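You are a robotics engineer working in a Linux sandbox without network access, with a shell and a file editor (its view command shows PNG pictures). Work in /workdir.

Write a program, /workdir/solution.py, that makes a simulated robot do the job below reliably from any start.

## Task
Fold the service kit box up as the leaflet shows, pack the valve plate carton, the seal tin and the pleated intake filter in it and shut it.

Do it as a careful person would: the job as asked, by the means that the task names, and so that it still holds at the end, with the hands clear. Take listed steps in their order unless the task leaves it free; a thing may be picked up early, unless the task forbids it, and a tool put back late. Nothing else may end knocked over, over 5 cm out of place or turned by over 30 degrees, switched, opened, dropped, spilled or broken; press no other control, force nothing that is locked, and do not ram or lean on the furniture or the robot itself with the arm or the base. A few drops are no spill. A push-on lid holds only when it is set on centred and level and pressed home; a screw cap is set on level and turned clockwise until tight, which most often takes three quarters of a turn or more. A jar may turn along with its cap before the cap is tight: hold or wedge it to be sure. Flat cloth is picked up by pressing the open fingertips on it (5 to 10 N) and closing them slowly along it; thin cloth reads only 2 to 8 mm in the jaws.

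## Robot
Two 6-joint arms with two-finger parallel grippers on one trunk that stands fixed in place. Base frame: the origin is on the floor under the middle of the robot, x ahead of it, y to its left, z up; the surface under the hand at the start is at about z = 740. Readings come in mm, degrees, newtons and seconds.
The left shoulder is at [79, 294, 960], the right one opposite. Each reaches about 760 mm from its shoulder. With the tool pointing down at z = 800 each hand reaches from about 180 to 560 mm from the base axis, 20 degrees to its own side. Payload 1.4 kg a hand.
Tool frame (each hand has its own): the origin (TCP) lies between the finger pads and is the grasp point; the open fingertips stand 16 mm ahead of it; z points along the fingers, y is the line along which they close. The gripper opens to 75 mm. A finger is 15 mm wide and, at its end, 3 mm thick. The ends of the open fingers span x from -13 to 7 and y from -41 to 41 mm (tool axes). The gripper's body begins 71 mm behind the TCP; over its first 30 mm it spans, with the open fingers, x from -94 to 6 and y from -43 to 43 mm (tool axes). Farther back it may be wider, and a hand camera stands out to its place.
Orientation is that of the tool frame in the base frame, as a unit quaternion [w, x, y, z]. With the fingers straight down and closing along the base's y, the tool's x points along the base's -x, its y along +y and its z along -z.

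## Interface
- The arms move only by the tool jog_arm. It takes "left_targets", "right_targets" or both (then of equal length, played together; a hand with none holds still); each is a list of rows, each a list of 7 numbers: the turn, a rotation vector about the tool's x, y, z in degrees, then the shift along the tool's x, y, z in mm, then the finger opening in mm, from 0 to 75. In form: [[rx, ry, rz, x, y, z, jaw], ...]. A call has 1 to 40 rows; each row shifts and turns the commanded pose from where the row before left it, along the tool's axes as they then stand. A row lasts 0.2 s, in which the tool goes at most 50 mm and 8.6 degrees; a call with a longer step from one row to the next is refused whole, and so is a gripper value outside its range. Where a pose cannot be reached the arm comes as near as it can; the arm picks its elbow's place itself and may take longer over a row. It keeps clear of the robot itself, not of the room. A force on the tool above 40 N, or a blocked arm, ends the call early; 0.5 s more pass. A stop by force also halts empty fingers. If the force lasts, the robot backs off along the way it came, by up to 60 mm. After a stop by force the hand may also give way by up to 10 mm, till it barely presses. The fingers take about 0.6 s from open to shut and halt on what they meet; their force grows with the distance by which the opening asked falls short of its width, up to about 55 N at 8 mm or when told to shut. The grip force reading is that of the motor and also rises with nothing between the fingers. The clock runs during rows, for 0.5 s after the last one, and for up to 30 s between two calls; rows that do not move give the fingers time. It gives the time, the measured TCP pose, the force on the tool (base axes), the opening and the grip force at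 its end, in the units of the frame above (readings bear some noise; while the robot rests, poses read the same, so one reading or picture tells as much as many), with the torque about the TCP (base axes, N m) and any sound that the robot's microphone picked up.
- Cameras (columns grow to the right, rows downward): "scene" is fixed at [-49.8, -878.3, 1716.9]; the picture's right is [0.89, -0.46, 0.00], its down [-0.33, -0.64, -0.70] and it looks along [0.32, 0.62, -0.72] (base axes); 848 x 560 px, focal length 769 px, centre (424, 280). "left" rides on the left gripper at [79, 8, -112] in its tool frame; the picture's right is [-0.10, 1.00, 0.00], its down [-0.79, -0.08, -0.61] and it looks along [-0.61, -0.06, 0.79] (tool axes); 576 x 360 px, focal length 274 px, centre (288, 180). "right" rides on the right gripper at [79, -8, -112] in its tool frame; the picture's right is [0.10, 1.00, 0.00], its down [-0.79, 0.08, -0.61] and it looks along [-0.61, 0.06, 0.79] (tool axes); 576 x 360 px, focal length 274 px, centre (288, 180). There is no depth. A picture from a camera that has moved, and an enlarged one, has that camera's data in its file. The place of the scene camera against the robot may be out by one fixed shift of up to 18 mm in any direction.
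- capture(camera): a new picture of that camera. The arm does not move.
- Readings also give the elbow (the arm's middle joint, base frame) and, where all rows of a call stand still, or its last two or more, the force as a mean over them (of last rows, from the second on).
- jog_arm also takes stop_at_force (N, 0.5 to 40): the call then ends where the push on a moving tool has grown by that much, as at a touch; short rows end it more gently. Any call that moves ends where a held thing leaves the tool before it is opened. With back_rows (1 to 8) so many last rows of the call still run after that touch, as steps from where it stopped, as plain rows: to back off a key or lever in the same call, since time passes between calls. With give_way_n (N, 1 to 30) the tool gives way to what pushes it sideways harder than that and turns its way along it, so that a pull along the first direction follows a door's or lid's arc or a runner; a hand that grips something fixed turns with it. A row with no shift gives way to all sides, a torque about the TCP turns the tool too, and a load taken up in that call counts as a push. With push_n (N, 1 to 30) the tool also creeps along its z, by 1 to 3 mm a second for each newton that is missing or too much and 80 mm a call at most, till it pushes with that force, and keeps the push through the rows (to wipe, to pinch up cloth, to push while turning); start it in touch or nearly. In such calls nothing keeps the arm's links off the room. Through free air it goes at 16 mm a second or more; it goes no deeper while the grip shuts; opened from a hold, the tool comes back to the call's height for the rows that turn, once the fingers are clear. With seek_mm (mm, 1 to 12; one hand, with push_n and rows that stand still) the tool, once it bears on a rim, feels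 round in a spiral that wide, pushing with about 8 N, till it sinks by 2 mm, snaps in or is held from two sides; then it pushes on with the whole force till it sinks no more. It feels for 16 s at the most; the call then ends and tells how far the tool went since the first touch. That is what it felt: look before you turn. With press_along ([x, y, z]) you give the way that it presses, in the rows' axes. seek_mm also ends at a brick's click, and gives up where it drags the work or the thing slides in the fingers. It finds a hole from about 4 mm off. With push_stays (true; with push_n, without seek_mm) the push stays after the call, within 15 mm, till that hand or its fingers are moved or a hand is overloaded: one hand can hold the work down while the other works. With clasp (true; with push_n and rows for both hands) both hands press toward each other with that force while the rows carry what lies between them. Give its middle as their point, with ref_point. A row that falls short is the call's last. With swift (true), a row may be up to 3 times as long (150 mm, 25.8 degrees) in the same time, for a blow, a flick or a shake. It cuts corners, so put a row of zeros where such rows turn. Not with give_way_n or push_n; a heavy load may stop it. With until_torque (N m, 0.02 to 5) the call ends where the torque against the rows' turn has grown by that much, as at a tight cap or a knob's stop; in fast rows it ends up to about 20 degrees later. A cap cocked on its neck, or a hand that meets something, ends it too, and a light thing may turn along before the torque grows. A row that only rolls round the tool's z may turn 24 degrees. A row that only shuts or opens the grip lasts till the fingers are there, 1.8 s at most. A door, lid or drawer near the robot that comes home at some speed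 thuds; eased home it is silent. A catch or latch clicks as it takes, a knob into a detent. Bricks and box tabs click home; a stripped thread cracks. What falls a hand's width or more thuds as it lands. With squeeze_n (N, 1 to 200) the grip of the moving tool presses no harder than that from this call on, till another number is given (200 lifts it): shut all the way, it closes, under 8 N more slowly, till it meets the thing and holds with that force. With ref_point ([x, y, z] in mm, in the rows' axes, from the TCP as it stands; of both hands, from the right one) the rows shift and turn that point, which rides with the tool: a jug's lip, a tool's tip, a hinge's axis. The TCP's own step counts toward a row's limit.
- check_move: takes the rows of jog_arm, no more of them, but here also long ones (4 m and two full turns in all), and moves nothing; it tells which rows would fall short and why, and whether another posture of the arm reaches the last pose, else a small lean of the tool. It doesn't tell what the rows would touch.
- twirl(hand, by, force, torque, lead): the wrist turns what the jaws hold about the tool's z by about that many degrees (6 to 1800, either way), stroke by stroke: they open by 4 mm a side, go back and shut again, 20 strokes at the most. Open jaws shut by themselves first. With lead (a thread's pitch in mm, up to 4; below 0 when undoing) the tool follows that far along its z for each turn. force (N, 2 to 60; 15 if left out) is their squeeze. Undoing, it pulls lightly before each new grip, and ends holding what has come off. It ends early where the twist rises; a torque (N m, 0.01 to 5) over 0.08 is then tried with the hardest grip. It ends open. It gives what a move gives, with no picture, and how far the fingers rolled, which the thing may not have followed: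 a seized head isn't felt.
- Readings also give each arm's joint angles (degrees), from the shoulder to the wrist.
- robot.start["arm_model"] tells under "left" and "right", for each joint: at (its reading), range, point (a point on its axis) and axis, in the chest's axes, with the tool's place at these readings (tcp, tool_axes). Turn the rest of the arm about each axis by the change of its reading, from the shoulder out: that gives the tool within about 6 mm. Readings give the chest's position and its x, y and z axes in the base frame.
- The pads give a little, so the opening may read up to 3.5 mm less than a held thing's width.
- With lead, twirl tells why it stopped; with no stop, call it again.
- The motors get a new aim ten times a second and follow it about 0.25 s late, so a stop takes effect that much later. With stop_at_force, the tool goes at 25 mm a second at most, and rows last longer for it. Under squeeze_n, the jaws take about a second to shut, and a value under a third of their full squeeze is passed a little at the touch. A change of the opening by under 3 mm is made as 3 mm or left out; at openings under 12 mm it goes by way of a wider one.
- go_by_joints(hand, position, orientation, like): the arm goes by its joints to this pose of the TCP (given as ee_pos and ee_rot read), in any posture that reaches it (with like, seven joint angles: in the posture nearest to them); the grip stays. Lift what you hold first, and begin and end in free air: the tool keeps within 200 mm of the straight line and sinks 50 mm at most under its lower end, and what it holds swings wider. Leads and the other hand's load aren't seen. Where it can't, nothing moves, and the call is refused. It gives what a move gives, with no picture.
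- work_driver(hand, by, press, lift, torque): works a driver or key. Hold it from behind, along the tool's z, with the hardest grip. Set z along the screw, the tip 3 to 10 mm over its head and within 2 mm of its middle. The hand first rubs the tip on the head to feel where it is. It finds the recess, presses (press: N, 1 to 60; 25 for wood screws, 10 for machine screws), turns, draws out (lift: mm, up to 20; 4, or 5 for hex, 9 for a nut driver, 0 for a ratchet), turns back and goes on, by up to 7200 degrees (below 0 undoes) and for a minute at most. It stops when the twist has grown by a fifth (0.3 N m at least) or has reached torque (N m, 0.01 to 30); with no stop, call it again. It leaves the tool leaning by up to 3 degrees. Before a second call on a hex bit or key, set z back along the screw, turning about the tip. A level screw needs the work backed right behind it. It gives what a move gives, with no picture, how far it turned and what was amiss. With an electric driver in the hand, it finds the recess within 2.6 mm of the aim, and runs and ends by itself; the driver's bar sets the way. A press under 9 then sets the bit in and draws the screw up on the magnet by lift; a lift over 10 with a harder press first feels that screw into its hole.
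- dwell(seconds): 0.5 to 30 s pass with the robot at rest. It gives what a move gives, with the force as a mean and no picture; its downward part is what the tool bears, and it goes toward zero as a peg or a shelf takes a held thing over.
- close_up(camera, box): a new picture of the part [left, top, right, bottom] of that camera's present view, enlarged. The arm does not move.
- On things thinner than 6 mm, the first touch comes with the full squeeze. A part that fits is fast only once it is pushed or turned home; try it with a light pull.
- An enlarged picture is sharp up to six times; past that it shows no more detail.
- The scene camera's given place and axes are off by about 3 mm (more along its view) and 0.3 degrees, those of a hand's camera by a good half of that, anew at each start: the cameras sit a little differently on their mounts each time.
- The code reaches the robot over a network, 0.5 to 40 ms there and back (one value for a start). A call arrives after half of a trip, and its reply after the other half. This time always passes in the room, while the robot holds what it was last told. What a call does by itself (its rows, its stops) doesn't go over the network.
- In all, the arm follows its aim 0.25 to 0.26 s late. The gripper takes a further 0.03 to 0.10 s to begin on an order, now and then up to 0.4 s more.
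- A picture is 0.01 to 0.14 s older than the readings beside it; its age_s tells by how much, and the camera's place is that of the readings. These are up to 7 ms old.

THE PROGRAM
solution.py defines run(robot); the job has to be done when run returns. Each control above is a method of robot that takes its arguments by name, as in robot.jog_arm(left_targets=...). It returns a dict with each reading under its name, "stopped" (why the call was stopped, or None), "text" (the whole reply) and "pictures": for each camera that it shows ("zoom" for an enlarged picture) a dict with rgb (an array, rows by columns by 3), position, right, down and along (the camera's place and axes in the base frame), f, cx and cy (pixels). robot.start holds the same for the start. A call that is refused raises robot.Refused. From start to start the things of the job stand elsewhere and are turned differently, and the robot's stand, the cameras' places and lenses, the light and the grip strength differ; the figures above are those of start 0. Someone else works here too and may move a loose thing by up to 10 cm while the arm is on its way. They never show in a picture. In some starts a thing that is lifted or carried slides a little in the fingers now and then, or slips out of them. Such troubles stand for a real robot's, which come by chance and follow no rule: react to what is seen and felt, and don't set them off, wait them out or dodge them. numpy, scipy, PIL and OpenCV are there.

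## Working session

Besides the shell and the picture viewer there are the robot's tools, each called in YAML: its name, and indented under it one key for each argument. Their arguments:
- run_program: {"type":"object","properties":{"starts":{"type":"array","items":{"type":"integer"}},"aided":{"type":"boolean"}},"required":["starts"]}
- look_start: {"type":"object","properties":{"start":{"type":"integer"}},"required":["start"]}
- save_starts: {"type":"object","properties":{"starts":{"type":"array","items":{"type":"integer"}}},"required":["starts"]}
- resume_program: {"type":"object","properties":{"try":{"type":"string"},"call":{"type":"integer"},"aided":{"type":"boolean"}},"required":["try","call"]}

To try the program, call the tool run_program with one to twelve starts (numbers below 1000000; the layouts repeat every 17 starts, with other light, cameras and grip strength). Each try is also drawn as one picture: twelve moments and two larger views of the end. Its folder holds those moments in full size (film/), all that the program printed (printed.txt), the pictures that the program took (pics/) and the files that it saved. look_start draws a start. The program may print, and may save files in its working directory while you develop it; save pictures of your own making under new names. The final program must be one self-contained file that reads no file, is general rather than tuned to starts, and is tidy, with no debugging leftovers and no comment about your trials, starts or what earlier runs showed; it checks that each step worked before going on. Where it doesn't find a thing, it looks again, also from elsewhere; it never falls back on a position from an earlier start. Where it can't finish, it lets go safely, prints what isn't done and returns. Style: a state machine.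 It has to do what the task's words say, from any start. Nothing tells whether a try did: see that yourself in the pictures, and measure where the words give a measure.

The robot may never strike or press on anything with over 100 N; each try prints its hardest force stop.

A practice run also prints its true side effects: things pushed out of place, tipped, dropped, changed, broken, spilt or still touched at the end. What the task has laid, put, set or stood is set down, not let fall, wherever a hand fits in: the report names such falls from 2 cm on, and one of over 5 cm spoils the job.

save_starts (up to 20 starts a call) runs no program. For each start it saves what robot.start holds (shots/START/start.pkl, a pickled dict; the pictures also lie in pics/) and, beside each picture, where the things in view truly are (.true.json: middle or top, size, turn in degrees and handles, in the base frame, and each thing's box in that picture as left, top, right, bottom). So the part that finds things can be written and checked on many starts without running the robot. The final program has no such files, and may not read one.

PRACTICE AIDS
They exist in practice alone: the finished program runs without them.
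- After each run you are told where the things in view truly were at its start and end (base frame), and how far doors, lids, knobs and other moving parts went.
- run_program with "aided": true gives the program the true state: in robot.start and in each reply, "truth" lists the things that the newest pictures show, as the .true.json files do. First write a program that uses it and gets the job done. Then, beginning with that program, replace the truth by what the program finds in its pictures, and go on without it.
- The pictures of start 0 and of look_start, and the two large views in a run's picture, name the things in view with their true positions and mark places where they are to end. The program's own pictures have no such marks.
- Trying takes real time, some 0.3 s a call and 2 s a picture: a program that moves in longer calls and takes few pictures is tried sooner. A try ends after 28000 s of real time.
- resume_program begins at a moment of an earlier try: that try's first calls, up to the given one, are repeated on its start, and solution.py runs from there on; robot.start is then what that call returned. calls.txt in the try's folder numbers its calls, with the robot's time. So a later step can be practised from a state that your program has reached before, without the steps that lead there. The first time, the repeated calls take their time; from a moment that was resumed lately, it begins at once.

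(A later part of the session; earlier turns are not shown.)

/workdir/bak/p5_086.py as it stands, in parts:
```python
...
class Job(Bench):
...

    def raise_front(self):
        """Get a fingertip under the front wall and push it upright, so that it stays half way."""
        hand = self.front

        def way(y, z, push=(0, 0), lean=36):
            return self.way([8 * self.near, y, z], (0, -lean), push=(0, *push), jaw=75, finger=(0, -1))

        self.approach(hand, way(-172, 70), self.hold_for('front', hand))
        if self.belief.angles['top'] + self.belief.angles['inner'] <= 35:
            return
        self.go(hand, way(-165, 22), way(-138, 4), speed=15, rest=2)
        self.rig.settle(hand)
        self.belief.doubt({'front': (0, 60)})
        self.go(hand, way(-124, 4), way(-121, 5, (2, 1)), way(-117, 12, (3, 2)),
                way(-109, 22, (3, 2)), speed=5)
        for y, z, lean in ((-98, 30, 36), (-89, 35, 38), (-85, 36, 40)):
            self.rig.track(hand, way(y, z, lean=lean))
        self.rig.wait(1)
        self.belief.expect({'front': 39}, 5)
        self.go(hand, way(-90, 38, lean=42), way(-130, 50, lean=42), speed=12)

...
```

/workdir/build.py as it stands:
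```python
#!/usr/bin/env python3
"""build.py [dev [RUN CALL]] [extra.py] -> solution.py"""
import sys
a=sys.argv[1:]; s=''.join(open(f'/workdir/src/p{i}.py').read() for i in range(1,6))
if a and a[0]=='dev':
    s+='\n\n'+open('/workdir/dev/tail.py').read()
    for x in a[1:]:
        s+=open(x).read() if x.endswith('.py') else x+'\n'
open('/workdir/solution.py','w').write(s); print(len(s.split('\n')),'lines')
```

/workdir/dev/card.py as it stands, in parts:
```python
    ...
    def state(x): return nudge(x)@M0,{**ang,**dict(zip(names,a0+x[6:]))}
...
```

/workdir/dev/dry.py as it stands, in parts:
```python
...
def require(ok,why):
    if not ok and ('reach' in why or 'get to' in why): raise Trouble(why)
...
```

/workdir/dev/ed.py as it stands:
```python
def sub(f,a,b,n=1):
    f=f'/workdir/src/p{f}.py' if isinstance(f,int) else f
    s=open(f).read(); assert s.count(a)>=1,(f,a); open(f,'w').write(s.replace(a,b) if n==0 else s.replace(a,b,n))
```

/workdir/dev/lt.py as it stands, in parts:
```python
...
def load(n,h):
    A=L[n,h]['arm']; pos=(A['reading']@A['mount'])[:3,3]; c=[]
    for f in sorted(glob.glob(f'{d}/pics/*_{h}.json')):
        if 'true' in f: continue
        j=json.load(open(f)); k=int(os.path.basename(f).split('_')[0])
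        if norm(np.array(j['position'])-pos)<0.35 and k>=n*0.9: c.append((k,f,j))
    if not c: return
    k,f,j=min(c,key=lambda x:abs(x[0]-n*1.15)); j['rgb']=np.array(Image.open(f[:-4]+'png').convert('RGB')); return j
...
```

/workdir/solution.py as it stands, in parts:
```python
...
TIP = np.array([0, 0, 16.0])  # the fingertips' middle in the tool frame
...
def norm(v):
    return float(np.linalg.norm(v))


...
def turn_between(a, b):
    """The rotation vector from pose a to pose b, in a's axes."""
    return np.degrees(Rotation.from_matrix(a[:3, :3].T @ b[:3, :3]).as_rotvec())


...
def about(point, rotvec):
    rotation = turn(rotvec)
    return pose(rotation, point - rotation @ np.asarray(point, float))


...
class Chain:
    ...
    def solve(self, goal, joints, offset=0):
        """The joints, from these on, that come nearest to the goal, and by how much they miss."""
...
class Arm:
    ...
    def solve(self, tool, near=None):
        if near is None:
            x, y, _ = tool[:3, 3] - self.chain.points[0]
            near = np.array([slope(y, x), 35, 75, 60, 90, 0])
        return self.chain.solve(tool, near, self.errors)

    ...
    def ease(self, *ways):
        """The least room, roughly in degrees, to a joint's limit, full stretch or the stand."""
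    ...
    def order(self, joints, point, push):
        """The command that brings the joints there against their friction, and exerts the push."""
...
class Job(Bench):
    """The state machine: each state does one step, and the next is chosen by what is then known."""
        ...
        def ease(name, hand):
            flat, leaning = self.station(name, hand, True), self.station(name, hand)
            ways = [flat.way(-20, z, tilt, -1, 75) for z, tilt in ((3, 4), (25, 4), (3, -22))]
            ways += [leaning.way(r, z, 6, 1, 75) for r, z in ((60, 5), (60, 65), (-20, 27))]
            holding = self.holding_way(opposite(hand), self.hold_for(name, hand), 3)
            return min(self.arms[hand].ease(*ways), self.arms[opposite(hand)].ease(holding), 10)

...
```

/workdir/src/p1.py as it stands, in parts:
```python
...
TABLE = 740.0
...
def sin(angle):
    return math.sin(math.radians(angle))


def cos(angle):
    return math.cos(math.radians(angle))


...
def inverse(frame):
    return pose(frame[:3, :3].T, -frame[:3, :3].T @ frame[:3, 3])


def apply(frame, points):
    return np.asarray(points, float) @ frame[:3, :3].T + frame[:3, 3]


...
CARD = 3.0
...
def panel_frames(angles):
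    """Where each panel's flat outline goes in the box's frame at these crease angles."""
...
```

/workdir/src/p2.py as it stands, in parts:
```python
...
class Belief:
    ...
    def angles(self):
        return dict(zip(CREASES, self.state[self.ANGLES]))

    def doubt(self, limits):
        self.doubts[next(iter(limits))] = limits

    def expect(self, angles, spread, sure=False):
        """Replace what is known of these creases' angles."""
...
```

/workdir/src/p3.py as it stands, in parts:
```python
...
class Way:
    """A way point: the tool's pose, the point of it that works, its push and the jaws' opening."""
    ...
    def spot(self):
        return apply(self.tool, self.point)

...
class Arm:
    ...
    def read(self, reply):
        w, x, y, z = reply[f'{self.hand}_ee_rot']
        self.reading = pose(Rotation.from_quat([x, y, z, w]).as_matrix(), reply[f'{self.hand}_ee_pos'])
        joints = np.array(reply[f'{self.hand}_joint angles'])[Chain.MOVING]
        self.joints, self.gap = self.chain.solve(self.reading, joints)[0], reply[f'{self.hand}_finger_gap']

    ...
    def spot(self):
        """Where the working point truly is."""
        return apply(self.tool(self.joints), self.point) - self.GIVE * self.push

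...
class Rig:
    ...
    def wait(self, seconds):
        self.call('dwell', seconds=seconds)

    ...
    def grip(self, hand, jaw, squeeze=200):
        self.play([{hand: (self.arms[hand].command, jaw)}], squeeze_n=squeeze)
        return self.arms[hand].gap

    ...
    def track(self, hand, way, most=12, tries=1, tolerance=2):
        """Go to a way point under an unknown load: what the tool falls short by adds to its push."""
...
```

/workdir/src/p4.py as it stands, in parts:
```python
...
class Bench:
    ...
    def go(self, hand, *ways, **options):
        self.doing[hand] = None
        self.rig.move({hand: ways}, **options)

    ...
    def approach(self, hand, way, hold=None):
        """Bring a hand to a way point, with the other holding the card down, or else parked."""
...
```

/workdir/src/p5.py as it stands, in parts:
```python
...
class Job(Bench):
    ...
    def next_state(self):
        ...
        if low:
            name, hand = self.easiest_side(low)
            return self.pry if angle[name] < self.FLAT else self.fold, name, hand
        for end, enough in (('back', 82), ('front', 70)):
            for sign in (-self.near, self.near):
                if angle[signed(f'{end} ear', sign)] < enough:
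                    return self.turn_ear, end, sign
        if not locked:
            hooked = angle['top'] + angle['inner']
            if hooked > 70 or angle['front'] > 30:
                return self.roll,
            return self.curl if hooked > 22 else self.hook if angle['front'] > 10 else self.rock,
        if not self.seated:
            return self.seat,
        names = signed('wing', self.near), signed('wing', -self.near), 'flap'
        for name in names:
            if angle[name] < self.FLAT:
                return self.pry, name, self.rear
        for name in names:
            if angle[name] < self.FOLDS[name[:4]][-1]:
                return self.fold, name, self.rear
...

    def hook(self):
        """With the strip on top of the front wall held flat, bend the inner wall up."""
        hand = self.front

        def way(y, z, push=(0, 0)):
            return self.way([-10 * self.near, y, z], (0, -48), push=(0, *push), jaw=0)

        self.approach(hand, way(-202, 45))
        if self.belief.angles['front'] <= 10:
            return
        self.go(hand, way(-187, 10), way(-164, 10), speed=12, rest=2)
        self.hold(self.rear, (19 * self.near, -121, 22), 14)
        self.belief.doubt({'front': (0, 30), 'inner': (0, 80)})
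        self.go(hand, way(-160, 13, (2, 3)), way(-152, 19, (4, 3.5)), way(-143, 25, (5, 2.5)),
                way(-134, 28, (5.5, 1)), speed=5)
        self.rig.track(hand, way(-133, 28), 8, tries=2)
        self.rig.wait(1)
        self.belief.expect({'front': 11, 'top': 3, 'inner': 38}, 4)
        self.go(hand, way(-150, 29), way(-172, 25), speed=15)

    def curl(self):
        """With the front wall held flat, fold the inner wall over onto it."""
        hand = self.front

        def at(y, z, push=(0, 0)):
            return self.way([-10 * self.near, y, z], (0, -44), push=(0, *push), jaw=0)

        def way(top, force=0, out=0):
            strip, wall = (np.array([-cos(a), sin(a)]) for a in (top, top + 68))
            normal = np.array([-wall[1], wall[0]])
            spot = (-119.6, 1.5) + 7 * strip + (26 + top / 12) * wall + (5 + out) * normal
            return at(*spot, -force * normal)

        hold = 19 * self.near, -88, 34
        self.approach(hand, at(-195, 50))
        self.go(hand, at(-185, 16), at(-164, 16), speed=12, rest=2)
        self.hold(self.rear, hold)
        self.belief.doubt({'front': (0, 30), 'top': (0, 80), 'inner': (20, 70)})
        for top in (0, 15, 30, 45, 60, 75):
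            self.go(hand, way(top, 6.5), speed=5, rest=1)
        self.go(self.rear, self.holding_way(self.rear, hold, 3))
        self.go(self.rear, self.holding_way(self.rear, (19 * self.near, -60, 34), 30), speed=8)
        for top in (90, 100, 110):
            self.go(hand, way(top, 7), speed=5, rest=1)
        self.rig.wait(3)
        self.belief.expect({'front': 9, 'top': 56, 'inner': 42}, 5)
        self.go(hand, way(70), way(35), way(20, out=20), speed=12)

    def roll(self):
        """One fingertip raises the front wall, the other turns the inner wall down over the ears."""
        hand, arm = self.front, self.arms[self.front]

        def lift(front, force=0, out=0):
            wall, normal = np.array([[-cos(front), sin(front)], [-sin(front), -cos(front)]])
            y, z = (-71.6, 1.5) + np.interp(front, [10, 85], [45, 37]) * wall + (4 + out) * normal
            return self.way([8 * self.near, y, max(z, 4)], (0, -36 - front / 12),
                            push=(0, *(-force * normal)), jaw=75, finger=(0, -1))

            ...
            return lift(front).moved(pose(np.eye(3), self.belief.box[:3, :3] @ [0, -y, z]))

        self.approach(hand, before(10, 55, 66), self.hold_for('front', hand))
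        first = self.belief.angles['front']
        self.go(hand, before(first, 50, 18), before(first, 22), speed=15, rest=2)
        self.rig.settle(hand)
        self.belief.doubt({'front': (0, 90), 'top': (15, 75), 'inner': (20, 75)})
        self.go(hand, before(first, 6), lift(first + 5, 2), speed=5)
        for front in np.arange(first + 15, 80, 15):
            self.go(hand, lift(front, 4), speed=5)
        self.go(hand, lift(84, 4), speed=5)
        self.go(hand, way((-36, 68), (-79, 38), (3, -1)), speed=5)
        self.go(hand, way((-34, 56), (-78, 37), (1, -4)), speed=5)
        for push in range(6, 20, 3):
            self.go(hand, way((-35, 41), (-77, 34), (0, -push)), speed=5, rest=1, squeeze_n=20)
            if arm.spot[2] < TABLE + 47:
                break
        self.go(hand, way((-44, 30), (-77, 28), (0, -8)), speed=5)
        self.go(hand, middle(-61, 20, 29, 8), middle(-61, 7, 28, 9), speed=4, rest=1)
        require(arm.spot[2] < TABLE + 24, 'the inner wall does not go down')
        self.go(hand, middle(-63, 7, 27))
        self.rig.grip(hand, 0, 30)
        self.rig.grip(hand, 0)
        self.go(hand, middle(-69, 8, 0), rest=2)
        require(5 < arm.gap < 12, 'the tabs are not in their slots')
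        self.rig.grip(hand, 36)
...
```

```bash
cd /workdir && cp src/p5.py bak/p5_088.py && cat > /tmp/e2.py <<'EOF'
exec(open('dev/ed.py').read())
s=open('src/p5.py').read(); o=open('bak/p5_086.py').read()
a=s.index('    def hook(self):'); b=s.index('    def roll(self):')
curl=o[o.index('    def curl(self):'):o.index('    def raise_front(self):')]
new='''    def hook(self):
        """Take the inner wall from above and bend it in; a pull keeps the softer crease from giving."""
        hand = self.front

        def way(angle, crease, along=10, jaw=0, pull=0):
            box, crease = self.belief.box, np.array([26 * self.near, *crease])
            tips = crease + along * np.array([0, -cos(angle), sin(angle)])
            tool = self.way(tips, (0, angle - 90)).tool
            return Way(tool, apply(inverse(tool) @ box, crease), box[:3, :3] @ [0, -pull, -pull / 6], jaw)

        def resting(along, jaw):
            angle = self.belief.angles
            crease = apply(panel_frames(angle)['inner'], [0, -126.6, CARD / 2])[1:]
            return way(angle['front'] + angle['top'] + angle['inner'], crease, along, jaw)

        self.approach(hand, resting(75, 44), (0, 150, 15))
        if self.belief.angles['top'] <= 35:
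            return
        self.go(hand, resting(10, 44), speed=15, rest=1)
        require(0.5 < self.rig.grip(hand, 0, 30) < 9, 'the fingers missed the inner wall')
        self.rig.grip(hand, 0)
        self.belief.doubt({'front': (0, 30), 'top': (30, 80), 'inner': (0, 60)})
        self.go(hand, way(88, (-120, 10), pull=8), swing=4)
        for angle in (95, 105, 115, 124, 132):
            self.go(hand, way(angle, (-120, 10), pull=18), swing=3)
        self.rig.wait(3)
        self.belief.expect({'front': 8, 'top': 56, 'inner': 27}, 5)
        self.go(hand, way(110, (-121, 11), pull=8), resting(10, 0), swing=4, rest=1)
        self.rig.grip(hand, 44)
        self.go(hand, resting(75, 44), rest=2)

'''
open('src/p5.py','w').write(s[:a]+curl+new+s[b:])
sub(5,'''            hooked = angle['top'] + angle['inner']
            if hooked > 70 or angle['front'] > 30:
                return self.roll,
            return self.curl if hooked > 22 else self.hook if angle['front'] > 10 else self.rock,
''','''            if angle['inner'] > 12 or angle['front'] > 30:
                return self.roll,
            return self.hook if angle['top'] > 35 else self.curl if angle['front'] > 10 else self.rock,
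''')
sub(5,'''        self.go(hand, lift(84, 4), speed=5)
        self.go(hand, way((-36, 68), (-79, 38), (3, -1)), speed=5)
        self.go(hand, way((-34, 56), (-78, 37), (1, -4)), speed=5)
''','''        self.go(hand, lift(82, 4), speed=5)
        self.go(hand, way((-39, 74), (-82, 38), (2.5, -1)), speed=5)
        self.go(hand, way((-37, 58), (-80, 37), (0.5, -4)), speed=5)
''')
sub(5,"way((-35, 41), (-77, 34), (0, -push))","way((-36, 41), (-78, 34), (-1, -push))")
EOF
python /tmp/e2.py && python build.py dev && python dev/dry.py 0,11 | cut -c1-400; python build.py dev "RESUME='083'" "STOP=lambda j,name: Dev.states>5" "Job.recover=lambda s: (out('TROUBLE',Dev.n,sys.exc_info()[1]), setattr(Dev,'states',9))"
```

```text
1805 lines
== 0 hook failed: the left hand cannot reach [360.  78. 769.]
hook failed: the left hand cannot reach [360.  78. 769.]
hook failed: the left hand cannot reach [360.  78. 769.]
hook failed: the left hand cannot reach [360.  78. 769.]
hook failed: the left hand cannot reach [360.  78. 769.]
hook failed: the left hand cannot reach [360.  78. 769.]
hook failed: the left hand cannot reach [360.  78. 769.]
Not done: no success with hook - the box is not shut; not packed: carton, tin, filter
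end: calls 379 clock 587.0999999999983 states 21
   ['move_aside filter', 'pry side- right', 'drag side- right', 'pry side+ right']
   hook: l J4 1
== 11 hook failed: the right hand cannot reach [360. -78. 769.]
hook failed: the right hand cannot reach [360. -78. 769.]
hook failed: the right hand cannot reach [360. -78. 769.]
hook failed: the right hand cannot reach [360. -78. 769.]
hook failed: the right hand cannot reach [360. -78. 769.]
hook failed: the right hand cannot reach [360. -78. 769.]
hook failed: the right hand cannot reach [360. -78. 769.]
Not done: no success with move_aside tin - the box is not shut; not packed: carton, tin, filter
end: calls 555 clock 857.7000000000429 states 34
   ['move_aside tin', 'move_aside filter', 'pry side+ right', 'drag side+ right', 'pry side- left', 'move_aside tin', 'move_aside filter', 'move_aside tin', 'move_aside filter', 'move_aside tin', 'move_aside filter', 'move_aside tin', 'move_aside filter', 'move_aside tin', 'move_aside filter', 'move_aside tin', 'move_aside filter', 'move_aside tin']
   hook: r J4 1
1808 lines
```

```bash
cd /workdir && python build.py >/dev/null && cat > /tmp/t1.py <<'EOF'
import pickle
exec(open('/workdir/solution.py').read())
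class R: 
    Refused=KeyError
    start=pickle.load(open('/workdir/shots/0/start.pkl','rb'))
j=Job(R); j.belief.state[j.belief.PLACE]=386,-25,180; j.near=1
for x0 in (8,26):
  for roll in (0,10,20,30):
    o=f'x0 {x0} roll {roll}: '
    for angle,along in ((68,75),(68,10),(90,10),(110,10),(120,10),(130,10),(140,10)):
        crease=np.array([x0,-120,10]); tips=crease+along*np.array([0,-cos(angle),sin(angle)])
        tool=j.way(tips,(0,angle-90)).tool@about(TIP,[0,-roll,0])
        q,m=j.arms['left'].solve(tool); o+=f' {angle}:{j.arms["left"].ease(Way(tool)):.0f}(J4 {q[3]:.0f})'
    print(o, np.round(tool[:3,2],2))
EOF
python /tmp/t1.py
```

```text
x0 8 roll 0:  68:25(J4 39) 68:25(J4 27) 90:25(J4 44) 110:24(J4 64) 120:11(J4 77) 130:-33(J4 88) 140:-134(J4 88) [ 0.    0.77 -0.64]
x0 8 roll 10:  68:25(J4 25) 68:25(J4 12) 90:25(J4 31) 110:25(J4 51) 120:25(J4 63) 130:10(J4 78) 140:-56(J4 88) [ 0.17  0.75 -0.63]
x0 8 roll 20:  68:25(J4 11) 68:25(J4 -4) 90:25(J4 17) 110:25(J4 38) 120:25(J4 50) 130:24(J4 64) 140:8(J4 80) [ 0.34  0.72 -0.6 ]
x0 8 roll 30:  68:25(J4 -4) 68:25(J4 -20) 90:25(J4 3) 110:25(J4 24) 120:25(J4 36) 130:25(J4 50) 140:23(J4 65) [ 0.5   0.66 -0.56]
x0 26 roll 0:  68:25(J4 37) 68:25(J4 25) 90:25(J4 42) 110:25(J4 61) 120:14(J4 74) 130:-4(J4 88) 140:-97(J4 88) [ 0.    0.77 -0.64]
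x0 26 roll 10:  68:25(J4 23) 68:25(J4 10) 90:25(J4 29) 110:25(J4 49) 120:25(J4 61) 130:13(J4 75) 140:-27(J4 88) [ 0.17  0.75 -0.63]
x0 26 roll 20:  68:25(J4 10) 68:25(J4 -6) 90:25(J4 16) 110:25(J4 37) 120:25(J4 49) 130:25(J4 63) 140:9(J4 79) [ 0.34  0.72 -0.6 ]
x0 26 roll 30:  68:21(J4 -5) 68:20(J4 -21) 90:20(J4 2) 110:20(J4 24) 120:20(J4 37) 130:20(J4 50) 140:22(J4 66) [ 0.5   0.66 -0.56]
```

```bash
cd /workdir && cat > /tmp/e2.py <<'EOF'
exec(open('dev/ed.py').read())
sub(5,"np.array([26 * self.near, *crease])","np.array([12 * self.near, *crease])")
sub(5,"tool = self.way(tips, (0, angle - 90)).tool","tool = self.way(tips, (0, angle - 90)).tool @ about(TIP, [0, -17, 0])")
sub(5,"along=10, jaw=0, pull=0","along=12, jaw=0, pull=0")
sub(5,"resting(10, ","resting(12, ",0)
EOF
python /tmp/e2.py && python build.py dev && python dev/dry.py 0,11 | cut -c1-400; python build.py dev "RESUME='083'" "STOP=lambda j,name: Dev.states>5" "Job.recover=lambda s: (out('TROUBLE',Dev.n,sys.exc_info()[1]), setattr(Dev,'states',9))"
```

```text
1805 lines
== 0 end: calls 458 clock 704.3000000000169 states 28
   ['move_aside filter', 'pry side- right', 'drag side- right', 'pry side+ right']
   hook: l J4 1 ; fold wing+ right: r plate 8 ; shut: r J4 1
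== 11 end: calls 474 clock 742.3000000000226 states 29
   ['move_aside tin', 'move_aside filter', 'pry side+ right', 'drag side+ right', 'pry side- left']
   hook: r J4 1 ; fold wing- left: l plate 8 ; shut: l J4 1
1808 lines
```

resume_program:
  try: "083_start11"
  call: 219
  aided: true

```text
start 11: the program ran to its end; ended at 456 s after 35 calls; force stops 0; side effects: none; picture: runs/089_start11/film.png
truly, at the start (base frame, mm): service kit box middle [397.0, -147.0, 741.0], turned -31.0 degrees; valve plate carton middle [313.0, -492.0, 749.0], turned -112.0 degrees; service kit box inside top [398.0, -145.0, 743.0], turned -31.0 degrees; seal tin middle [488.0, 253.0, 750.0], turned -161.0 degrees; pleated intake filter middle [261.0, 148.0, 751.0], turned -36.0 degrees; service kit box front wall middle [348.0, -229.0, 741.0], turned to -0.0 degrees (shut 90.0, open 0.0); service kit box wall top middle [334.0, -253.0, 741.0], turned to -0.0 degrees (shut 90.0, open 0.0); service kit box inner wall middle [321.0, -276.0, 741.0], turned to 0.0 degrees (shut 90.0, open 0.0); service kit box left lid wing middle [408.0, 67.0, 741.0], turned to 0.0 degrees (shut 90.0, open 0.0); service kit box left back ear middle [351.0, -8.0, 741.0], turned to 0.0 degrees (shut 90.0, open 0.0); service kit box right front ear middle [442.0, -287.0, 741.0], turned to -0.0 degrees (shut 90.0, open 0.0); service kit box left front ear middle [253.0, -174.0, 741.0], turned to -0.0 degrees (shut 90.0, open 0.0); service kit box right side middle [492.0, -203.0, 741.0], turned to 0.0 degrees (shut 90.0, open 0.0); service kit box left side middle [302.0, -90.0, 741.0], turned to 0.0 degrees (shut 90.0, open 0.0); service kit box lid middle [493.0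, 13.0, 741.0], turned to 0.0 degrees (shut 90.0, open 0.0); service kit box back wall middle [446.0, -64.0, 741.0], turned to -0.0 degrees (shut 90.0, open 0.0)
truly, at the end (base frame, mm): service kit box middle [380.0, 30.0, 742.0], turned 3.0 degrees; valve plate carton middle [313.0, -492.0, 749.0], turned -112.0 degrees; service kit box inside top [380.0, 31.0, 743.0], turned 3.0 degrees; seal tin middle [557.0, 281.0, 750.0], turned -121.0 degrees; pleated intake filter middle [442.0, 382.0, 751.0], turned -36.0 degrees; service kit box lid flap middle [364.0, 301.0, 742.0], turned to 0.0 degrees (shut 90.0, open 0.0); service kit box left lid wing middle [269.0, 212.0, 742.0], turned to 0.2 degrees (shut 90.0, open 0.0); service kit box lid middle [369.0, 215.0, 742.0], turned to 0.0 degrees (shut 90.0, open 0.0); service kit box right lid wing middle [469.0, 224.0, 742.0], turned to 0.3 degrees (shut 90.0, open 0.0); service kit box inner wall middle [388.0, -98.0, 780.0], turned to 1.5 degrees (shut 90.0, open 0.0); service kit box left back ear middle [313.0, 94.0, 769.0], turned to 89.4 degrees (shut 90.0, open 0.0); service kit box back wall middle [374.0, 125.0, 742.0], turned to -0.1 degrees (shut 90.0, open 0.0); service kit box wall top middle [387.0, -90.0, 754.0], turned to 61.1 degrees (shut 90.0, open 0.0); service kit box right back ear middle [439.0, 101.0, 769.0], turned to 89.8 degrees (shut 90.0, open 0.0); service kit box left front ear middle [323.0, -48.0, 769.0], turned to 79.1 degrees (shut 90.0, open 0.0); service kit box front wall middle [386.0, -66.0, 746.0], turned to 11.3 degrees (shut 90.0, open 0.0)
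truly, parts that move: service kit box front wall turns from 90 (shut) to 0 (open) degrees: -0 at the start, -0 to 18.2 on the way, 11.3 at the end; service kit box wall top turns from 90 (shut) to 0 (open) degrees: -0 at the start, -0 to 108.9 on the way, 61.1 at the end; service kit box inner wall turns from 90 (shut) to 0 (open) degrees: 0 at the start, 0 to 12.6 on the way, 1.5 at the end; service kit box left lid wing turns from 90 (shut) to 0 (open) degrees: 0 at the start, 0 to 0.2 on the way, 0.2 at the end; service kit box left back ear turns from 90 (shut) to 0 (open) degrees: 0 at the start, 0 to 89.5 on the way, 89.4 at the end; service kit box right front ear turns from 90 (shut) to 0 (open) degrees: -0 at the start, -0 to 78.4 on the way, 78.4 at the end; service kit box left front ear turns from 90 (shut) to 0 (open) degrees: -0 at the start, -0 to 79.4 on the way, 79.1 at the end; service kit box right side turns from 90 (shut) to 0 (open) degrees: 0 at the start, 0 to 81.2 on the way, 81.2 at the end
hook failed: stopped in row 3 (right hand): the arm was blocked; the commanded pose is now the measured one
end: calls 254 clock 456.3 states 10
```

```bash
cd /workdir && cut -c1-170 runs/089_start11/log.txt | grep -v "hold:\|park:"
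```

```text
RESUME /workdir/runs/083_start11/snaps.pkl 219 0.67
== 219 t=394 curl
 220 curl:1496 r[9,-203,45] e[-1,-1,-0] g0 | front=18 side+=81 side-=82 fe+=78 fe-=79 be+=90 be-=90 box=380,30,742,3 carton=313,-492,749,0 tin=557,281,750,0 filter=442,38
  look 221 r 160/0 box6,-1,-0
 222 curl:1499 r[12,-163,14] e[2,1,4] g0 |
  look 224 l 67/0 box6,-1,-0
 229 curl:1502 r[12,-133,37] e[2,1,4] f[0,5,1] g0 | top=58 inner=13
 230 curl:1504 r[11,-118,40] e[1,4,3] f[0,6,-0] g0 | top=81
 231 curl:1504 r[7,-104,39] e[-3,8,4] f[0,6,-1] g0 | top=104 inner=11
 232 curl:1504 r[8,-102,38] e[-2,4,6] f[0,6,-2] g0 | top=108
 233 curl:1505 wait |
 234 curl:1507 r[12,-164,27] e[2,3,2] g0 | top=61 inner=1
== 234 t=420 hook
 236 hook:1524 r[-13,-121,18] e[-1,-1,0] g44 |
  look 238 l 149/0 box6,-1,-0 front=15(13) top=57(61)
 244 hook:1524 r[-9,-123,18] e[3,-2,-0] g44 |
  look 245 r 232/2 box6,-1,-0
 246 hook:1527 r[-11,-122,19] e[1,-2,-1] g44 |
 247 hook:1528 grip r[-10,-119,19] e[2,1,-1] g2 |
 248 hook:1529 grip r[-10,-119,19] e[2,1,-1] g2 |
 249 hook:1531 r[-11,-124,11] e[1,-4,1] f[0,-8,-1] g2 | front=2 top=77 inner=8
  TEXT 250 stopped in row 3 (right hand): the arm was blocked
 250 hook:1533 r[-8,-121,11] e[0,0,0] g2 | front=0 top=86
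TROUBLE 250 stopped in row 3 (right hand): the arm was blocked; the commanded pose is now the measured one
== 250 t=447 hook
 252 withdraw:1173 r[-8,-125,11] e[0,-4,-0] g14 | front=8 top=72 inner=2
END 254 456.3 {'front': 11, 'top': 61, 'inner': 2, 'back': 0, 'lid': 0, 'flap': 0, 'side+': 81, 'side-': 82, 'fe+': 78, 'fe-': 79, 'be+': 90, 'be-': 89, 'wing+': 0, 'wing
```

```bash
cd /workdir && python build.py >/dev/null && cat > /tmp/t1.py <<'EOF'
import pickle
exec(open('/workdir/solution.py').read())
class R: 
    Refused=KeyError
    start=pickle.load(open('/workdir/shots/0/start.pkl','rb'))
j=Job(R); j.belief.state[j.belief.PLACE]=386,-25,180; j.near=1; a=j.arms['left']; box=j.belief.box
for roll in (8,17):
 for pull,down in ((8,1.3),(13,2),(18,3),(14,14),(16,16),(18,18)):
    o=f'{roll} {pull},{down}: '
    for angle in (88,95,105,115,124,132):
        crease=np.array([12,-120,10]); tips=crease+12*np.array([0,-cos(angle),sin(angle)])
        tool=j.way(tips,(0,angle-90)).tool@about(TIP,[0,-roll,0])
        q,m=a.solve(tool); a.wanted=q; a.sense[:]=0; c=a.order(q,apply(inverse(tool)@box,crease),box[:3,:3]@[0,-pull,-down])
        o+=f' {angle}:{norm((c-tool)[:3,3]):.0f}mm/{norm(turn_between(c,tool)):.0f}'
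    print(o)
EOF
python /tmp/t1.py; grep -B3 -A1 "arm was blocked" runs/0[3-7]*/printed.txt | cut -c1-220 | head -30
```

```text
8 8,1.3:  88:52mm/12 95:53mm/12 105:52mm/12 115:48mm/11 124:43mm/11 132:31mm/7
8 13,2:  88:85mm/19 95:86mm/20 105:84mm/20 115:78mm/19 124:69mm/17 132:45mm/10
8 18,3:  88:117mm/27 95:118mm/27 105:114mm/27 115:105mm/26 124:93mm/24 132:60mm/13
8 14,14:  88:112mm/25 95:106mm/23 105:93mm/21 115:77mm/17 124:63mm/13 132:54mm/9
8 16,16:  88:127mm/28 95:120mm/27 105:105mm/24 115:87mm/19 124:71mm/15 132:61mm/10
8 18,18:  88:142mm/32 95:134mm/30 105:117mm/27 115:97mm/22 124:80mm/17 132:69mm/12
17 8,1.3:  88:56mm/12 95:57mm/13 105:55mm/13 115:51mm/12 124:45mm/11 132:39mm/10
17 13,2:  88:91mm/20 95:92mm/21 105:89mm/21 115:82mm/20 124:73mm/19 132:63mm/17
17 18,3:  88:125mm/28 95:126mm/29 105:122mm/29 115:112mm/28 124:99mm/26 132:85mm/23
17 14,14:  88:128mm/28 95:121mm/27 105:106mm/24 115:88mm/20 124:72mm/16 132:60mm/12
17 16,16:  88:145mm/32 95:137mm/30 105:120mm/27 115:100mm/23 124:82mm/18 132:69mm/14
17 18,18:  88:161mm/36 95:152mm/34 105:134mm/31 115:112mm/26 124:92mm/21 132:77mm/16
runs/035_start6/printed.txt-side+ lean 0 pinch 9 push 5: gap 62 | 0 s-0.3 g57 f12 | 4 s-0.4 g57 f11 | 9 s-0.2 g56 f10 | 14 s-0.1 g56 f8 | 19 s-0.4 g56 f6 | 23 s0.7 g53 f8 | 27 s0.3 g53 f6 | 30 s1.6 g50 f8 rest {'side+': 
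runs/035_start6/printed.txt-wing+ lean 0 pinch 9 push 5: gap 59 | 0 s-0.4 g59 f8 | 5 s-0.5 g59 f8 | 10 s-0.5 g58 f6 | 15 s-0.5 g56 f13 | 20 s-0.3 g56 f11 | 25 s-0.4 g56 f7 | 30 s-0.0 g53 f10 | 35 s-0.1 g52 f6 rest {'side
runs/035_start6/printed.txt:TEXT 133 ['stopped in row 1 (right hand): the arm was blocked (hand on something outside); the commanded pose is now the measured one']
runs/035_start6/printed.txt:TROUBLE stopped in row 1 (right hand): the arm was blocked (hand on something outside); the commanded pose is now the measured one
runs/035_start6/printed.txt-end #133 l[  31 -361  172] e[ 1 -2  2] F[0 0 0] g75 r[-78 197   4] e[0 0 0] F[-1  0  1] g40 | 363 -42 742 -180.0 side+=10 side-=79 wing+=11 wing-=9
--
runs/041_start6/printed.txt-side+ push 8 tilt 5 z0 0.6: | 0 r-7 s2.1 F-9 | 1 r-7 s2.4 F-6 | 4 r-7 s2.5 F-7 | 7 r-7 s2.6 F-9 | 9 r-7 s2.6 F-9 | 12 r-8 s2.6 F-8 | 0 r-31 s20.8 F-0
runs/041_start6/printed.txt-side+ push 13 tilt 5 z0 1.0: | 0 r-9 s2.2 F-14 | 0 r-9 s3.0 F-10 | 3 r-10 s3.0 F-11 | 5 r-10 s3.0 F-11 | 7 r-10 s2.9 F-14 | 10 r-10 s2.8 F-11 | 12 r-11 s3.1 F-13 | 14 r-12 s2.9 F-12
runs/041_start6/printed.txt:TEXT 123 ['stopped in row 8 (left hand): the arm was blocked (hand on something outside); the commanded pose is now the measured one']
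runs/041_start6/printed.txt:TROUBLE stopped in row 8 (left hand): the arm was blocked (hand on something outside); the commanded pose is now the measured one
runs/041_start6/printed.txt-end #123 l[  0 149   3] e[0 0 0] F[ 3 -4  3] g0 r[131 221  25] e[ 0 -1  0] F[ 0 -1  0] g75 | 378 -42 742 -179.0 side-=80
```

```bash
cd /workdir && cat > /tmp/e2.py <<'EOF'
exec(open('dev/ed.py').read())
sub(5,'''        for angle in (95, 105, 115, 124, 132):
            self.go(hand, way(angle, (-120, 10), pull=18), swing=3)
''','''        for angle in (98, 107, 115, 124, 132):
            self.go(hand, way(angle, (-120, 10), pull=14 + (angle - 105) / 15), swing=3)
''')
sub(5,"[0, -17, 0]","[0, -19, 0]")
EOF
python /tmp/e2.py && python build.py dev "RESUME='083'" "STOP=lambda j,name: Dev.states>5" "Job.recover=lambda s: (out('TROUBLE',Dev.n,sys.exc_info()[1]), setattr(Dev,'states',9))"
```

```text
1808 lines
```

resume_program:
  try: "083_start11"
  call: 219
  aided: true

```text
start 11: the program ran to its end; ended at 519 s after 76 calls; force stops 0; side effects: none; picture: runs/090_start11/film.png
truly, at the start (base frame, mm): service kit box middle [397.0, -147.0, 741.0], turned -31.0 degrees; valve plate carton middle [313.0, -492.0, 749.0], turned -112.0 degrees; service kit box inside top [398.0, -145.0, 743.0], turned -31.0 degrees; seal tin middle [488.0, 253.0, 750.0], turned -161.0 degrees; pleated intake filter middle [261.0, 148.0, 751.0], turned -36.0 degrees; service kit box front wall middle [348.0, -229.0, 741.0], turned to -0.0 degrees (shut 90.0, open 0.0); service kit box wall top middle [334.0, -253.0, 741.0], turned to -0.0 degrees (shut 90.0, open 0.0); service kit box inner wall middle [321.0, -276.0, 741.0], turned to 0.0 degrees (shut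 90.0, open 0.0); service kit box left lid wing middle [408.0, 67.0, 741.0], turned to 0.0 degrees (shut 90.0, open 0.0); service kit box left back ear middle [351.0, -8.0, 741.0], turned to 0.0 degrees (shut 90.0, open 0.0); service kit box right front ear middle [442.0, -287.0, 741.0], turned to -0.0 degrees (shut 90.0, open 0.0); service kit box left front ear middle [253.0, -174.0, 741.0], turned to -0.0 degrees (shut 90.0, open 0.0); service kit box right side middle [492.0, -203.0, 741.0], turned to 0.0 degrees (shut 90.0, open 0.0); service kit box left side middle [302.0, -90.0, 741.0], turned to 0.0 degrees (shut 90.0, open 0.0); service kit box lid middle [493.0, 13.0, 741.0], turned to 0.0 degrees (shut 90.0, open 0.0); service kit box back wall middle [446.0, -64.0, 741.0], turned to -0.0 degrees (shut 90.0, open 0.0)
truly, at the end (base frame, mm): service kit box middle [384.0, 37.0, 741.0], turned 3.0 degrees; valve plate carton middle [313.0, -492.0, 749.0], turned -112.0 degrees; service kit box inside top [384.0, 39.0, 743.0], turned 3.0 degrees; seal tin middle [557.0, 281.0, 750.0], turned -121.0 degrees; pleated intake filter middle [442.0, 382.0, 751.0], turned -36.0 degrees; service kit box lid flap middle [369.0, 309.0, 742.0], turned to 0.4 degrees (shut 90.0, open 0.0); service kit box left lid wing middle [274.0, 221.0, 742.0], turned to 0.4 degrees (shut 90.0, open 0.0); service kit box lid middle [374.0, 223.0, 742.0], turned to -0.3 degrees (shut 90.0, open 0.0); service kit box right lid wing middle [474.0, 232.0, 742.0], turned to 0.4 degrees (shut 90.0, open 0.0); service kit box left back ear middle [318.0, 102.0, 769.0], turned to 89.0 degrees (shut 90.0, open 0.0); service kit box back wall middle [379.0, 133.0, 742.0], turned to 0.2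 degrees (shut 90.0, open 0.0); service kit box right back ear middle [444.0, 109.0, 769.0], turned to 89.3 degrees (shut 90.0, open 0.0); service kit box wall top middle [390.0, -68.0, 779.0], turned to 39.0 degrees (shut 90.0, open 0.0); service kit box inner wall middle [389.0, -48.0, 796.0], turned to 62.4 degrees (shut 90.0, open 0.0); service kit box left front ear middle [327.0, -39.0, 769.0], turned to 79.8 degrees (shut 90.0, open 0.0); service kit box front wall middle [389.0, -51.0, 759.0], turned to 45.8 degrees (shut 90.0, open 0.0)
truly, parts that move: service kit box front wall turns from 90 (shut) to 0 (open) degrees: -0 at the start, -0 to 84.3 on the way, 45.8 at the end; service kit box wall top turns from 90 (shut) to 0 (open) degrees: -0 at the start, -0 to 106.4 on the way, 39 at the end; service kit box inner wall turns from 90 (shut) to 0 (open) degrees: 0 at the start, 0 to 101.5 on the way, 62.4 at the end; service kit box left lid wing turns from 90 (shut) to 0 (open) degrees: 0 at the start, 0 to 0.4 on the way, 0.4 at the end; service kit box left back ear turns from 90 (shut) to 0 (open) degrees: 0 at the start, 0 to 89.5 on the way, 89 at the end; service kit box right front ear turns from 90 (shut) to 0 (open) degrees: -0 at the start, -0 to 92.5 on the way, 88.6 at the end; service kit box left front ear turns from 90 (shut) to 0 (open) degrees: -0 at the start, -0 to 92.3 on the way, 79.8 at the end; service kit box right side turns from 90 (shut) to 0 (open) degrees: 0 at the start, 0 to 90.5 on the way, 89.2 at the end
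roll failed: the inner wall does not go down
end: calls 295 clock 519.3 states 10
```

```bash
cd /workdir && cut -c1-170 runs/090_start11/log.txt | grep -v "hold:\|park:" | sed -n '/hook$/,$p'
```

```text
== 236 t=421 hook
 238 hook:1524 r[-16,-123,16] e[-4,-2,-2] g44 |
  look 240 l 147/0 box6,-1,-0 front=14(13) top=56(60)
 247 hook:1524 r[-10,-122,17] e[2,-1,-1] g44 |
  look 248 r 228/3 box6,-1,-0
 249 hook:1527 r[-10,-122,21] e[2,-2,1] g44 |
 250 hook:1528 grip r[-9,-120,21] e[3,0,1] g2 |
 251 hook:1529 grip r[-9,-120,21] e[3,0,1] g2 |
 252 hook:1531 r[-11,-124,12] e[1,-4,2] f[0,-8,-1] g2 | front=2 top=77 inner=8
 253 hook:1533 r[-11,-126,11] e[1,-6,1] f[0,-14,-2] g2 | front=-0 top=84 inner=12
 254 hook:1533 r[-11,-125,12] e[1,-5,2] f[0,-14,-2] g2 | top=92
 255 hook:1533 r[-11,-124,13] e[1,-4,3] f[0,-15,-2] g2 | top=99 inner=15
 256 hook:1533 r[-10,-122,14] e[2,-2,4] f[0,-15,-3] g2 | top=103 inner=19
 257 hook:1533 r[-10,-122,15] e[2,-2,5] f[0,-16,-3] g2 | inner=27
 258 hook:1534 wait | top=100 inner=31
 259 hook:1536 r[-11,-125,15] e[1,-2,1] g2 | front=4 top=71 inner=17 box=379,26,742,3
 260 hook:1537 grip r[-11,-125,15] e[1,-3,1] g44 | front=6 top=60 inner=14
 261 hook:1538 r[-9,-118,14] e[3,4,-0] g44 |
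== 261 t=465 roll
 263 roll:1561 r[-6,-175,73] e[2,-4,1] g75 |
  look 265 l 141/0 box6,2,-1 front=8(6) top=51(60) inner=22(14)
 272 roll:1561 r[-5,-171,74] e[2,-1,3] g75 |
  look 273 r 242/0 box6,1,-1 inner=21(14)
 274 roll:1563 r[-4,-139,6] e[4,0,2] g75 |
 278 roll:1566 r[-5,-117,10] e[3,-1,3] f[0,0,2] g75 | front=10
 279 roll:1568 r[-4,-114,19] e[4,-1,5] f[0,2,4] g75 | front=21
 280 roll:1568 r[-4,-111,26] e[4,-3,2] f[0,2,3] g75 | front=29
 281 roll:1568 r[-4,-108,30] e[4,-8,-1] f[0,3,2] g75 | front=35
 282 roll:1568 r[-5,-96,33] e[3,-5,-2] f[0,4,2] g75 | front=49
 283 roll:1569 r[-5,-89,35] e[3,-8,-3] f[0,4,1] g75 | front=59 side+=79 side-=80 fe+=81 fe-=82
 284 roll:1570 r[-5,-40,75] e[3,-1,1] f[0,2,-1] g57 | front=71 top=66 fe+=84 fe-=85
 285 roll:1571 r[-6,-44,57] e[2,-7,-1] f[0,0,-4] g51 | front=64 top=70 inner=38 side+=85 side-=85 fe+=91 fe-=91
 286 roll:1573 r[-6,-43,44] e[2,-7,3] f[0,-1,-6] g50 | front=69 top=59 inner=61 side+=90 side-=90
 287 roll:1573 r[-6,-43,43] e[2,-7,2] f[0,-1,-9] g50 |
 288 roll:1573 r[-6,-44,43] e[2,-8,2] f[0,-1,-12] g49 | top=56 inner=65 fe+=89 fe-=89
 289 roll:1573 r[-6,-44,42] e[2,-8,1] f[0,-1,-15] g49 |
 290 roll:1573 r[-6,-44,41] e[2,-8,-0] f[0,-1,-18] g48 | front=71 top=45 inner=77
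 291 roll:1576 r[-6,-46,39] e[2,-2,9] f[0,0,-8] g45 | front=74 top=27 inner=97
 292 roll:1577 r[-6,-61,35] e[2,0,28] f[0,0,-9] g44 | top=23 inner=102
TROUBLE 292 the inner wall does not go down
== 292 t=509 roll
 294 withdraw:1173 r[-8,-61,5] e[0,0,-2] g49 | front=75 top=47 inner=76
END 295 519.3 {'front': 46, 'top': 39, 'inner': 62, 'back': 0, 'lid': 0, 'flap': 0, 'side+': 89, 'side-': 89, 'fe+': 89, 'fe-': 80, 'be+': 89, 'be-': 89, 'wing+': 0, 'win
```

```bash
cd /workdir; cat > /tmp/t1.py <<'EOF'
import pickle
exec(''.join(open(f'/workdir/src/p{i}.py').read() for i in range(1,6)))
class R: 
    Refused=KeyError
    start=pickle.load(open('/workdir/shots/0/start.pkl','rb'))
j=Job(R); j.near=1; a=j.arms['left']
for place in ((386,-25,180),(374,-50,173),(398,0,187),(374,0,187),(398,-50,173)):
 j.belief.state[j.belief.PLACE]=place; box=j.belief.box
 for roll in (22,30):
    o=f'{place} {roll}: '
    for angle,pull in ((68,0),(88,8),(100,14),(110,15),(118,16.5),(125,18.5),(132,21)):
        crease=np.array([8,-120,10]); tips=crease+12*np.array([0,-cos(angle),sin(angle)])
        tool=j.way(tips,(0,angle-90)).tool@about(TIP,[0,-roll,0])
        q,m=a.solve(tool); a.wanted=q; a.sense[:]=0; c=a.order(q,apply(inverse(tool)@box,crease),box[:3,:3]@[0,-pull,-pull/8])
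        s=a.chain.solve(c,q)[0]; o+=f' {angle}:{norm((c-tool)[:3,3]):.0f}mm/J4 {s[3]:.0f} J5 {s[4]:.0f}/{a.ease(Way(tool)):.0f}'
    print(o)
EOF
python /tmp/t1.py
```

```text
(386, -25, 180) 22:  68:3mm/J4 -6 J5 81/25 88:57mm/J4 20 J5 108/25 100:100mm/J4 39 J5 123/25 110:102mm/J4 51 J5 130/25 118:103mm/J4 61 J5 135/25 125:103mm/J4 72 J5 139/25 132:102mm/J4 83 J5 142/23
(386, -25, 180) 30:  68:3mm/J4 -19 J5 86/25 88:60mm/J4 9 J5 113/25 100:104mm/J4 28 J5 128/25 110:105mm/J4 40 J5 135/25 118:106mm/J4 51 J5 140/25 125:107mm/J4 61 J5 143/25 132:106mm/J4 72 J5 146/25
(374, -50, 173) 22:  68:3mm/J4 -3 J5 78/25 88:55mm/J4 20 J5 107/25 100:97mm/J4 37 J5 123/25 110:99mm/J4 48 J5 131/25 118:101mm/J4 58 J5 136/25 125:103mm/J4 68 J5 141/25 132:102mm/J4 79 J5 144/25
(374, -50, 173) 30:  68:3mm/J4 -16 J5 83/25 88:57mm/J4 8 J5 111/25 100:101mm/J4 26 J5 127/25 110:103mm/J4 37 J5 135/25 118:105mm/J4 47 J5 141/25 125:106mm/J4 56 J5 145/25 132:107mm/J4 67 J5 148/25
(398, 0, 187) 22:  68:3mm/J4 -9 J5 83/25 88:60mm/J4 20 J5 109/25 100:104mm/J4 40 J5 123/25 110:104mm/J4 53 J5 130/25 118:104mm/J4 65 J5 134/25 125:104mm/J4 75 J5 137/25 132:103mm/J4 86 J5 139/21
(398, 0, 187) 30:  68:3mm/J4 -21 J5 89/25 88:63mm/J4 10 J5 115/25 100:107mm/J4 31 J5 128/25 110:107mm/J4 44 J5 135/25 118:107mm/J4 55 J5 139/25 125:108mm/J4 66 J5 142/25 132:106mm/J4 77 J5 143/25
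(374, 0, 187) 22:  68:3mm/J4 -11 J5 84/19 88:61mm/J4 19 J5 110/21 100:105mm/J4 40 J5 123/23 110:105mm/J4 53 J5 129/24 118:106mm/J4 64 J5 133/24 125:106mm/J4 75 J5 136/25 132:104mm/J4 86 J5 138/22
(374, 0, 187) 30:  68:3mm/J4 -23 J5 91/14 88:64mm/J4 10 J5 116/16 100:109mm/J4 31 J5 129/17 110:109mm/J4 45 J5 134/18 118:108mm/J4 56 J5 138/18 125:109mm/J4 67 J5 140/19 132:107mm/J4 78 J5 142/20
(398, -50, 173) 22:  68:3mm/J4 -0 J5 78/25 88:54mm/J4 22 J5 106/25 100:97mm/J4 38 J5 123/25 110:99mm/J4 49 J5 131/25 118:101mm/J4 59 J5 137/25 125:103mm/J4 68 J5 142/25 132:103mm/J4 79 J5 145/25
(398, -50, 173) 30:  68:3mm/J4 -14 J5 82/25 88:57mm/J4 9 J5 111/25 100:100mm/J4 26 J5 127/25 110:102mm/J4 36 J5 135/25 118:105mm/J4 46 J5 141/25 125:107mm/J4 55 J5 146/25 132:107mm/J4 65 J5 149/25
```

```bash
cd /workdir && cat > /tmp/e2.py <<'EOF'
exec(open('dev/ed.py').read())
sub(5,'''        for angle in (98, 107, 115, 124, 132):
            self.go(hand, way(angle, (-120, 10), pull=14 + (angle - 105) / 15), swing=3)
''','''        self.go(self.rear, self.arms[self.rear].way(self.belief.box[:3, :3] @ [0, 7, -23]))
        for angle, pull in ((100, 14), (110, 15), (118, 16.5), (125, 18.5), (133, 21)):
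            self.go(hand, way(angle, (-120, 10), pull=pull), swing=3)
''')
sub(5,"[0, -19, 0]","[0, -25, 0]")
sub(5,"-pull / 6]","-pull / 8]")
sub(5,"np.array([12 * self.near, *crease])","np.array([3 * self.near, *crease])")
sub(5,'''        for front in np.arange(first + 15, 80, 15):
            self.go(hand, lift(front, 4), speed=5)
        self.go(hand, lift(82, 4), speed=5)
        self.go(hand, way((-39, 74), (-82, 38), (2.5, -1)), speed=5)
        self.go(hand, way((-37, 58), (-80, 37), (0.5, -4)), speed=5)
''','''        self.go(hand, lift(first + 20, 4), speed=5)
        for front in np.arange(first + 35, 78, 15):
            self.rig.track(hand, lift(front), 8)
        self.rig.track(hand, lift(83), 8, tries=3)
        ahead = arm.push @ self.belief.box[:3, 1]
        self.go(hand, way((-38, 72), (-80, 37), (ahead - 1, -1)), speed=5, squeeze_n=9)
        self.go(hand, way((-36, 56), (-79, 34), (ahead - 4, -4)), speed=5)
''')
sub(5,"way((-36, 41), (-78, 34), (-1, -push)), speed=5, rest=1, squeeze_n=20)","way((-37, 40), (-78, 30), (0, -push)), speed=5, rest=1)")
sub(5,"if arm.spot[2] < TABLE + 47:","if arm.spot[2] < TABLE + 42:")
sub(5,"way((-44, 30), (-77, 28), (0, -8))","way((-44, 27), (-77, 24), (0, -8))")
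EOF
python /tmp/e2.py && python build.py dev "RESUME='083'" "STOP=lambda j,name: Dev.states>5" "Job.recover=lambda s: (out('TROUBLE',Dev.n,sys.exc_info()[1]), setattr(Dev,'states',9))"
```

```text
1811 lines
```

resume_program:
  try: "083_start11"
  call: 219
  aided: true

```text
start 11: the program ran to its end; ended at 458 s after 35 calls; force stops 0; side effects: none; picture: runs/091_start11/film.png
truly, at the start (base frame, mm): service kit box middle [397.0, -147.0, 741.0], turned -31.0 degrees; valve plate carton middle [313.0, -492.0, 749.0], turned -112.0 degrees; service kit box inside top [398.0, -145.0, 743.0], turned -31.0 degrees; seal tin middle [488.0, 253.0, 750.0], turned -161.0 degrees; pleated intake filter middle [261.0, 148.0, 751.0], turned -36.0 degrees; service kit box front wall middle [348.0, -229.0, 741.0], turned to -0.0 degrees (shut 90.0, open 0.0); service kit box wall top middle [334.0, -253.0, 741.0], turned to -0.0 degrees (shut 90.0, open 0.0); service kit box inner wall middle [321.0, -276.0, 741.0], turned to 0.0 degrees (shut 90.0, open 0.0); service kit box left lid wing middle [408.0, 67.0, 741.0], turned to 0.0 degrees (shut 90.0, open 0.0); service kit box left back ear middle [351.0, -8.0, 741.0], turned to 0.0 degrees (shut 90.0, open 0.0); service kit box right front ear middle [442.0, -287.0, 741.0], turned to -0.0 degrees (shut 90.0, open 0.0); service kit box left front ear middle [253.0, -174.0, 741.0], turned to -0.0 degrees (shut 90.0, open 0.0); service kit box right side middle [492.0, -203.0, 741.0], turned to 0.0 degrees (shut 90.0, open 0.0); service kit box left side middle [302.0, -90.0, 741.0], turned to 0.0 degrees (shut 90.0, open 0.0); service kit box lid middle [493.0, 13.0, 741.0],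 turned to 0.0 degrees (shut 90.0, open 0.0); service kit box back wall middle [446.0, -64.0, 741.0], turned to -0.0 degrees (shut 90.0, open 0.0)
truly, at the end (base frame, mm): service kit box middle [379.0, 30.0, 741.0], turned 3.0 degrees; valve plate carton middle [313.0, -492.0, 749.0], turned -112.0 degrees; service kit box inside top [379.0, 32.0, 743.0], turned 3.0 degrees; seal tin middle [557.0, 281.0, 750.0], turned -121.0 degrees; pleated intake filter middle [442.0, 382.0, 751.0], turned -36.0 degrees; service kit box lid flap middle [364.0, 302.0, 742.0], turned to 0.0 degrees (shut 90.0, open 0.0); service kit box left lid wing middle [269.0, 214.0, 742.0], turned to 0.2 degrees (shut 90.0, open 0.0); service kit box lid middle [369.0, 216.0, 742.0], turned to -0.2 degrees (shut 90.0, open 0.0); service kit box right lid wing middle [469.0, 225.0, 742.0], turned to 0.3 degrees (shut 90.0, open 0.0); service kit box back wall middle [374.0, 126.0, 742.0], turned to 0.2 degrees (shut 90.0, open 0.0); service kit box left back ear middle [313.0, 95.0, 769.0], turned to 89.4 degrees (shut 90.0, open 0.0); service kit box inner wall middle [386.0, -97.0, 780.0], turned to 1.4 degrees (shut 90.0, open 0.0); service kit box wall top middle [386.0, -89.0, 754.0], turned to 60.2 degrees (shut 90.0, open 0.0); service kit box right back ear middle [439.0, 102.0, 769.0], turned to 89.8 degrees (shut 90.0, open 0.0); service kit box left front ear middle [322.0, -47.0, 769.0], turned to 79.1 degrees (shut 90.0, open 0.0); service kit box front wall middle [385.0, -65.0, 746.0], turned to 11.1 degrees (shut 90.0, open 0.0)
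truly, parts that move: service kit box front wall turns from 90 (shut) to 0 (open) degrees: -0 at the start, -0 to 18.2 on the way, 11.1 at the end; service kit box wall top turns from 90 (shut) to 0 (open) degrees: -0 at the start, -0 to 107.2 on the way, 60.2 at the end; service kit box inner wall turns from 90 (shut) to 0 (open) degrees: 0 at the start, 0 to 12.6 on the way, 1.4 at the end; service kit box left lid wing turns from 90 (shut) to 0 (open) degrees: 0 at the start, 0 to 0.2 on the way, 0.2 at the end; service kit box left back ear turns from 90 (shut) to 0 (open) degrees: 0 at the start, 0 to 89.5 on the way, 89.4 at the end; service kit box right front ear turns from 90 (shut) to 0 (open) degrees: -0 at the start, -0 to 78.4 on the way, 78.4 at the end; service kit box left front ear turns from 90 (shut) to 0 (open) degrees: -0 at the start, -0 to 79.4 on the way, 79.1 at the end; service kit box right side turns from 90 (shut) to 0 (open) degrees: 0 at the start, 0 to 81.2 on the way, 81.2 at the end
hook failed: stopped in row 5 (right hand): the arm was blocked; the commanded pose is now the measured one
end: calls 254 clock 458.1 states 10
```

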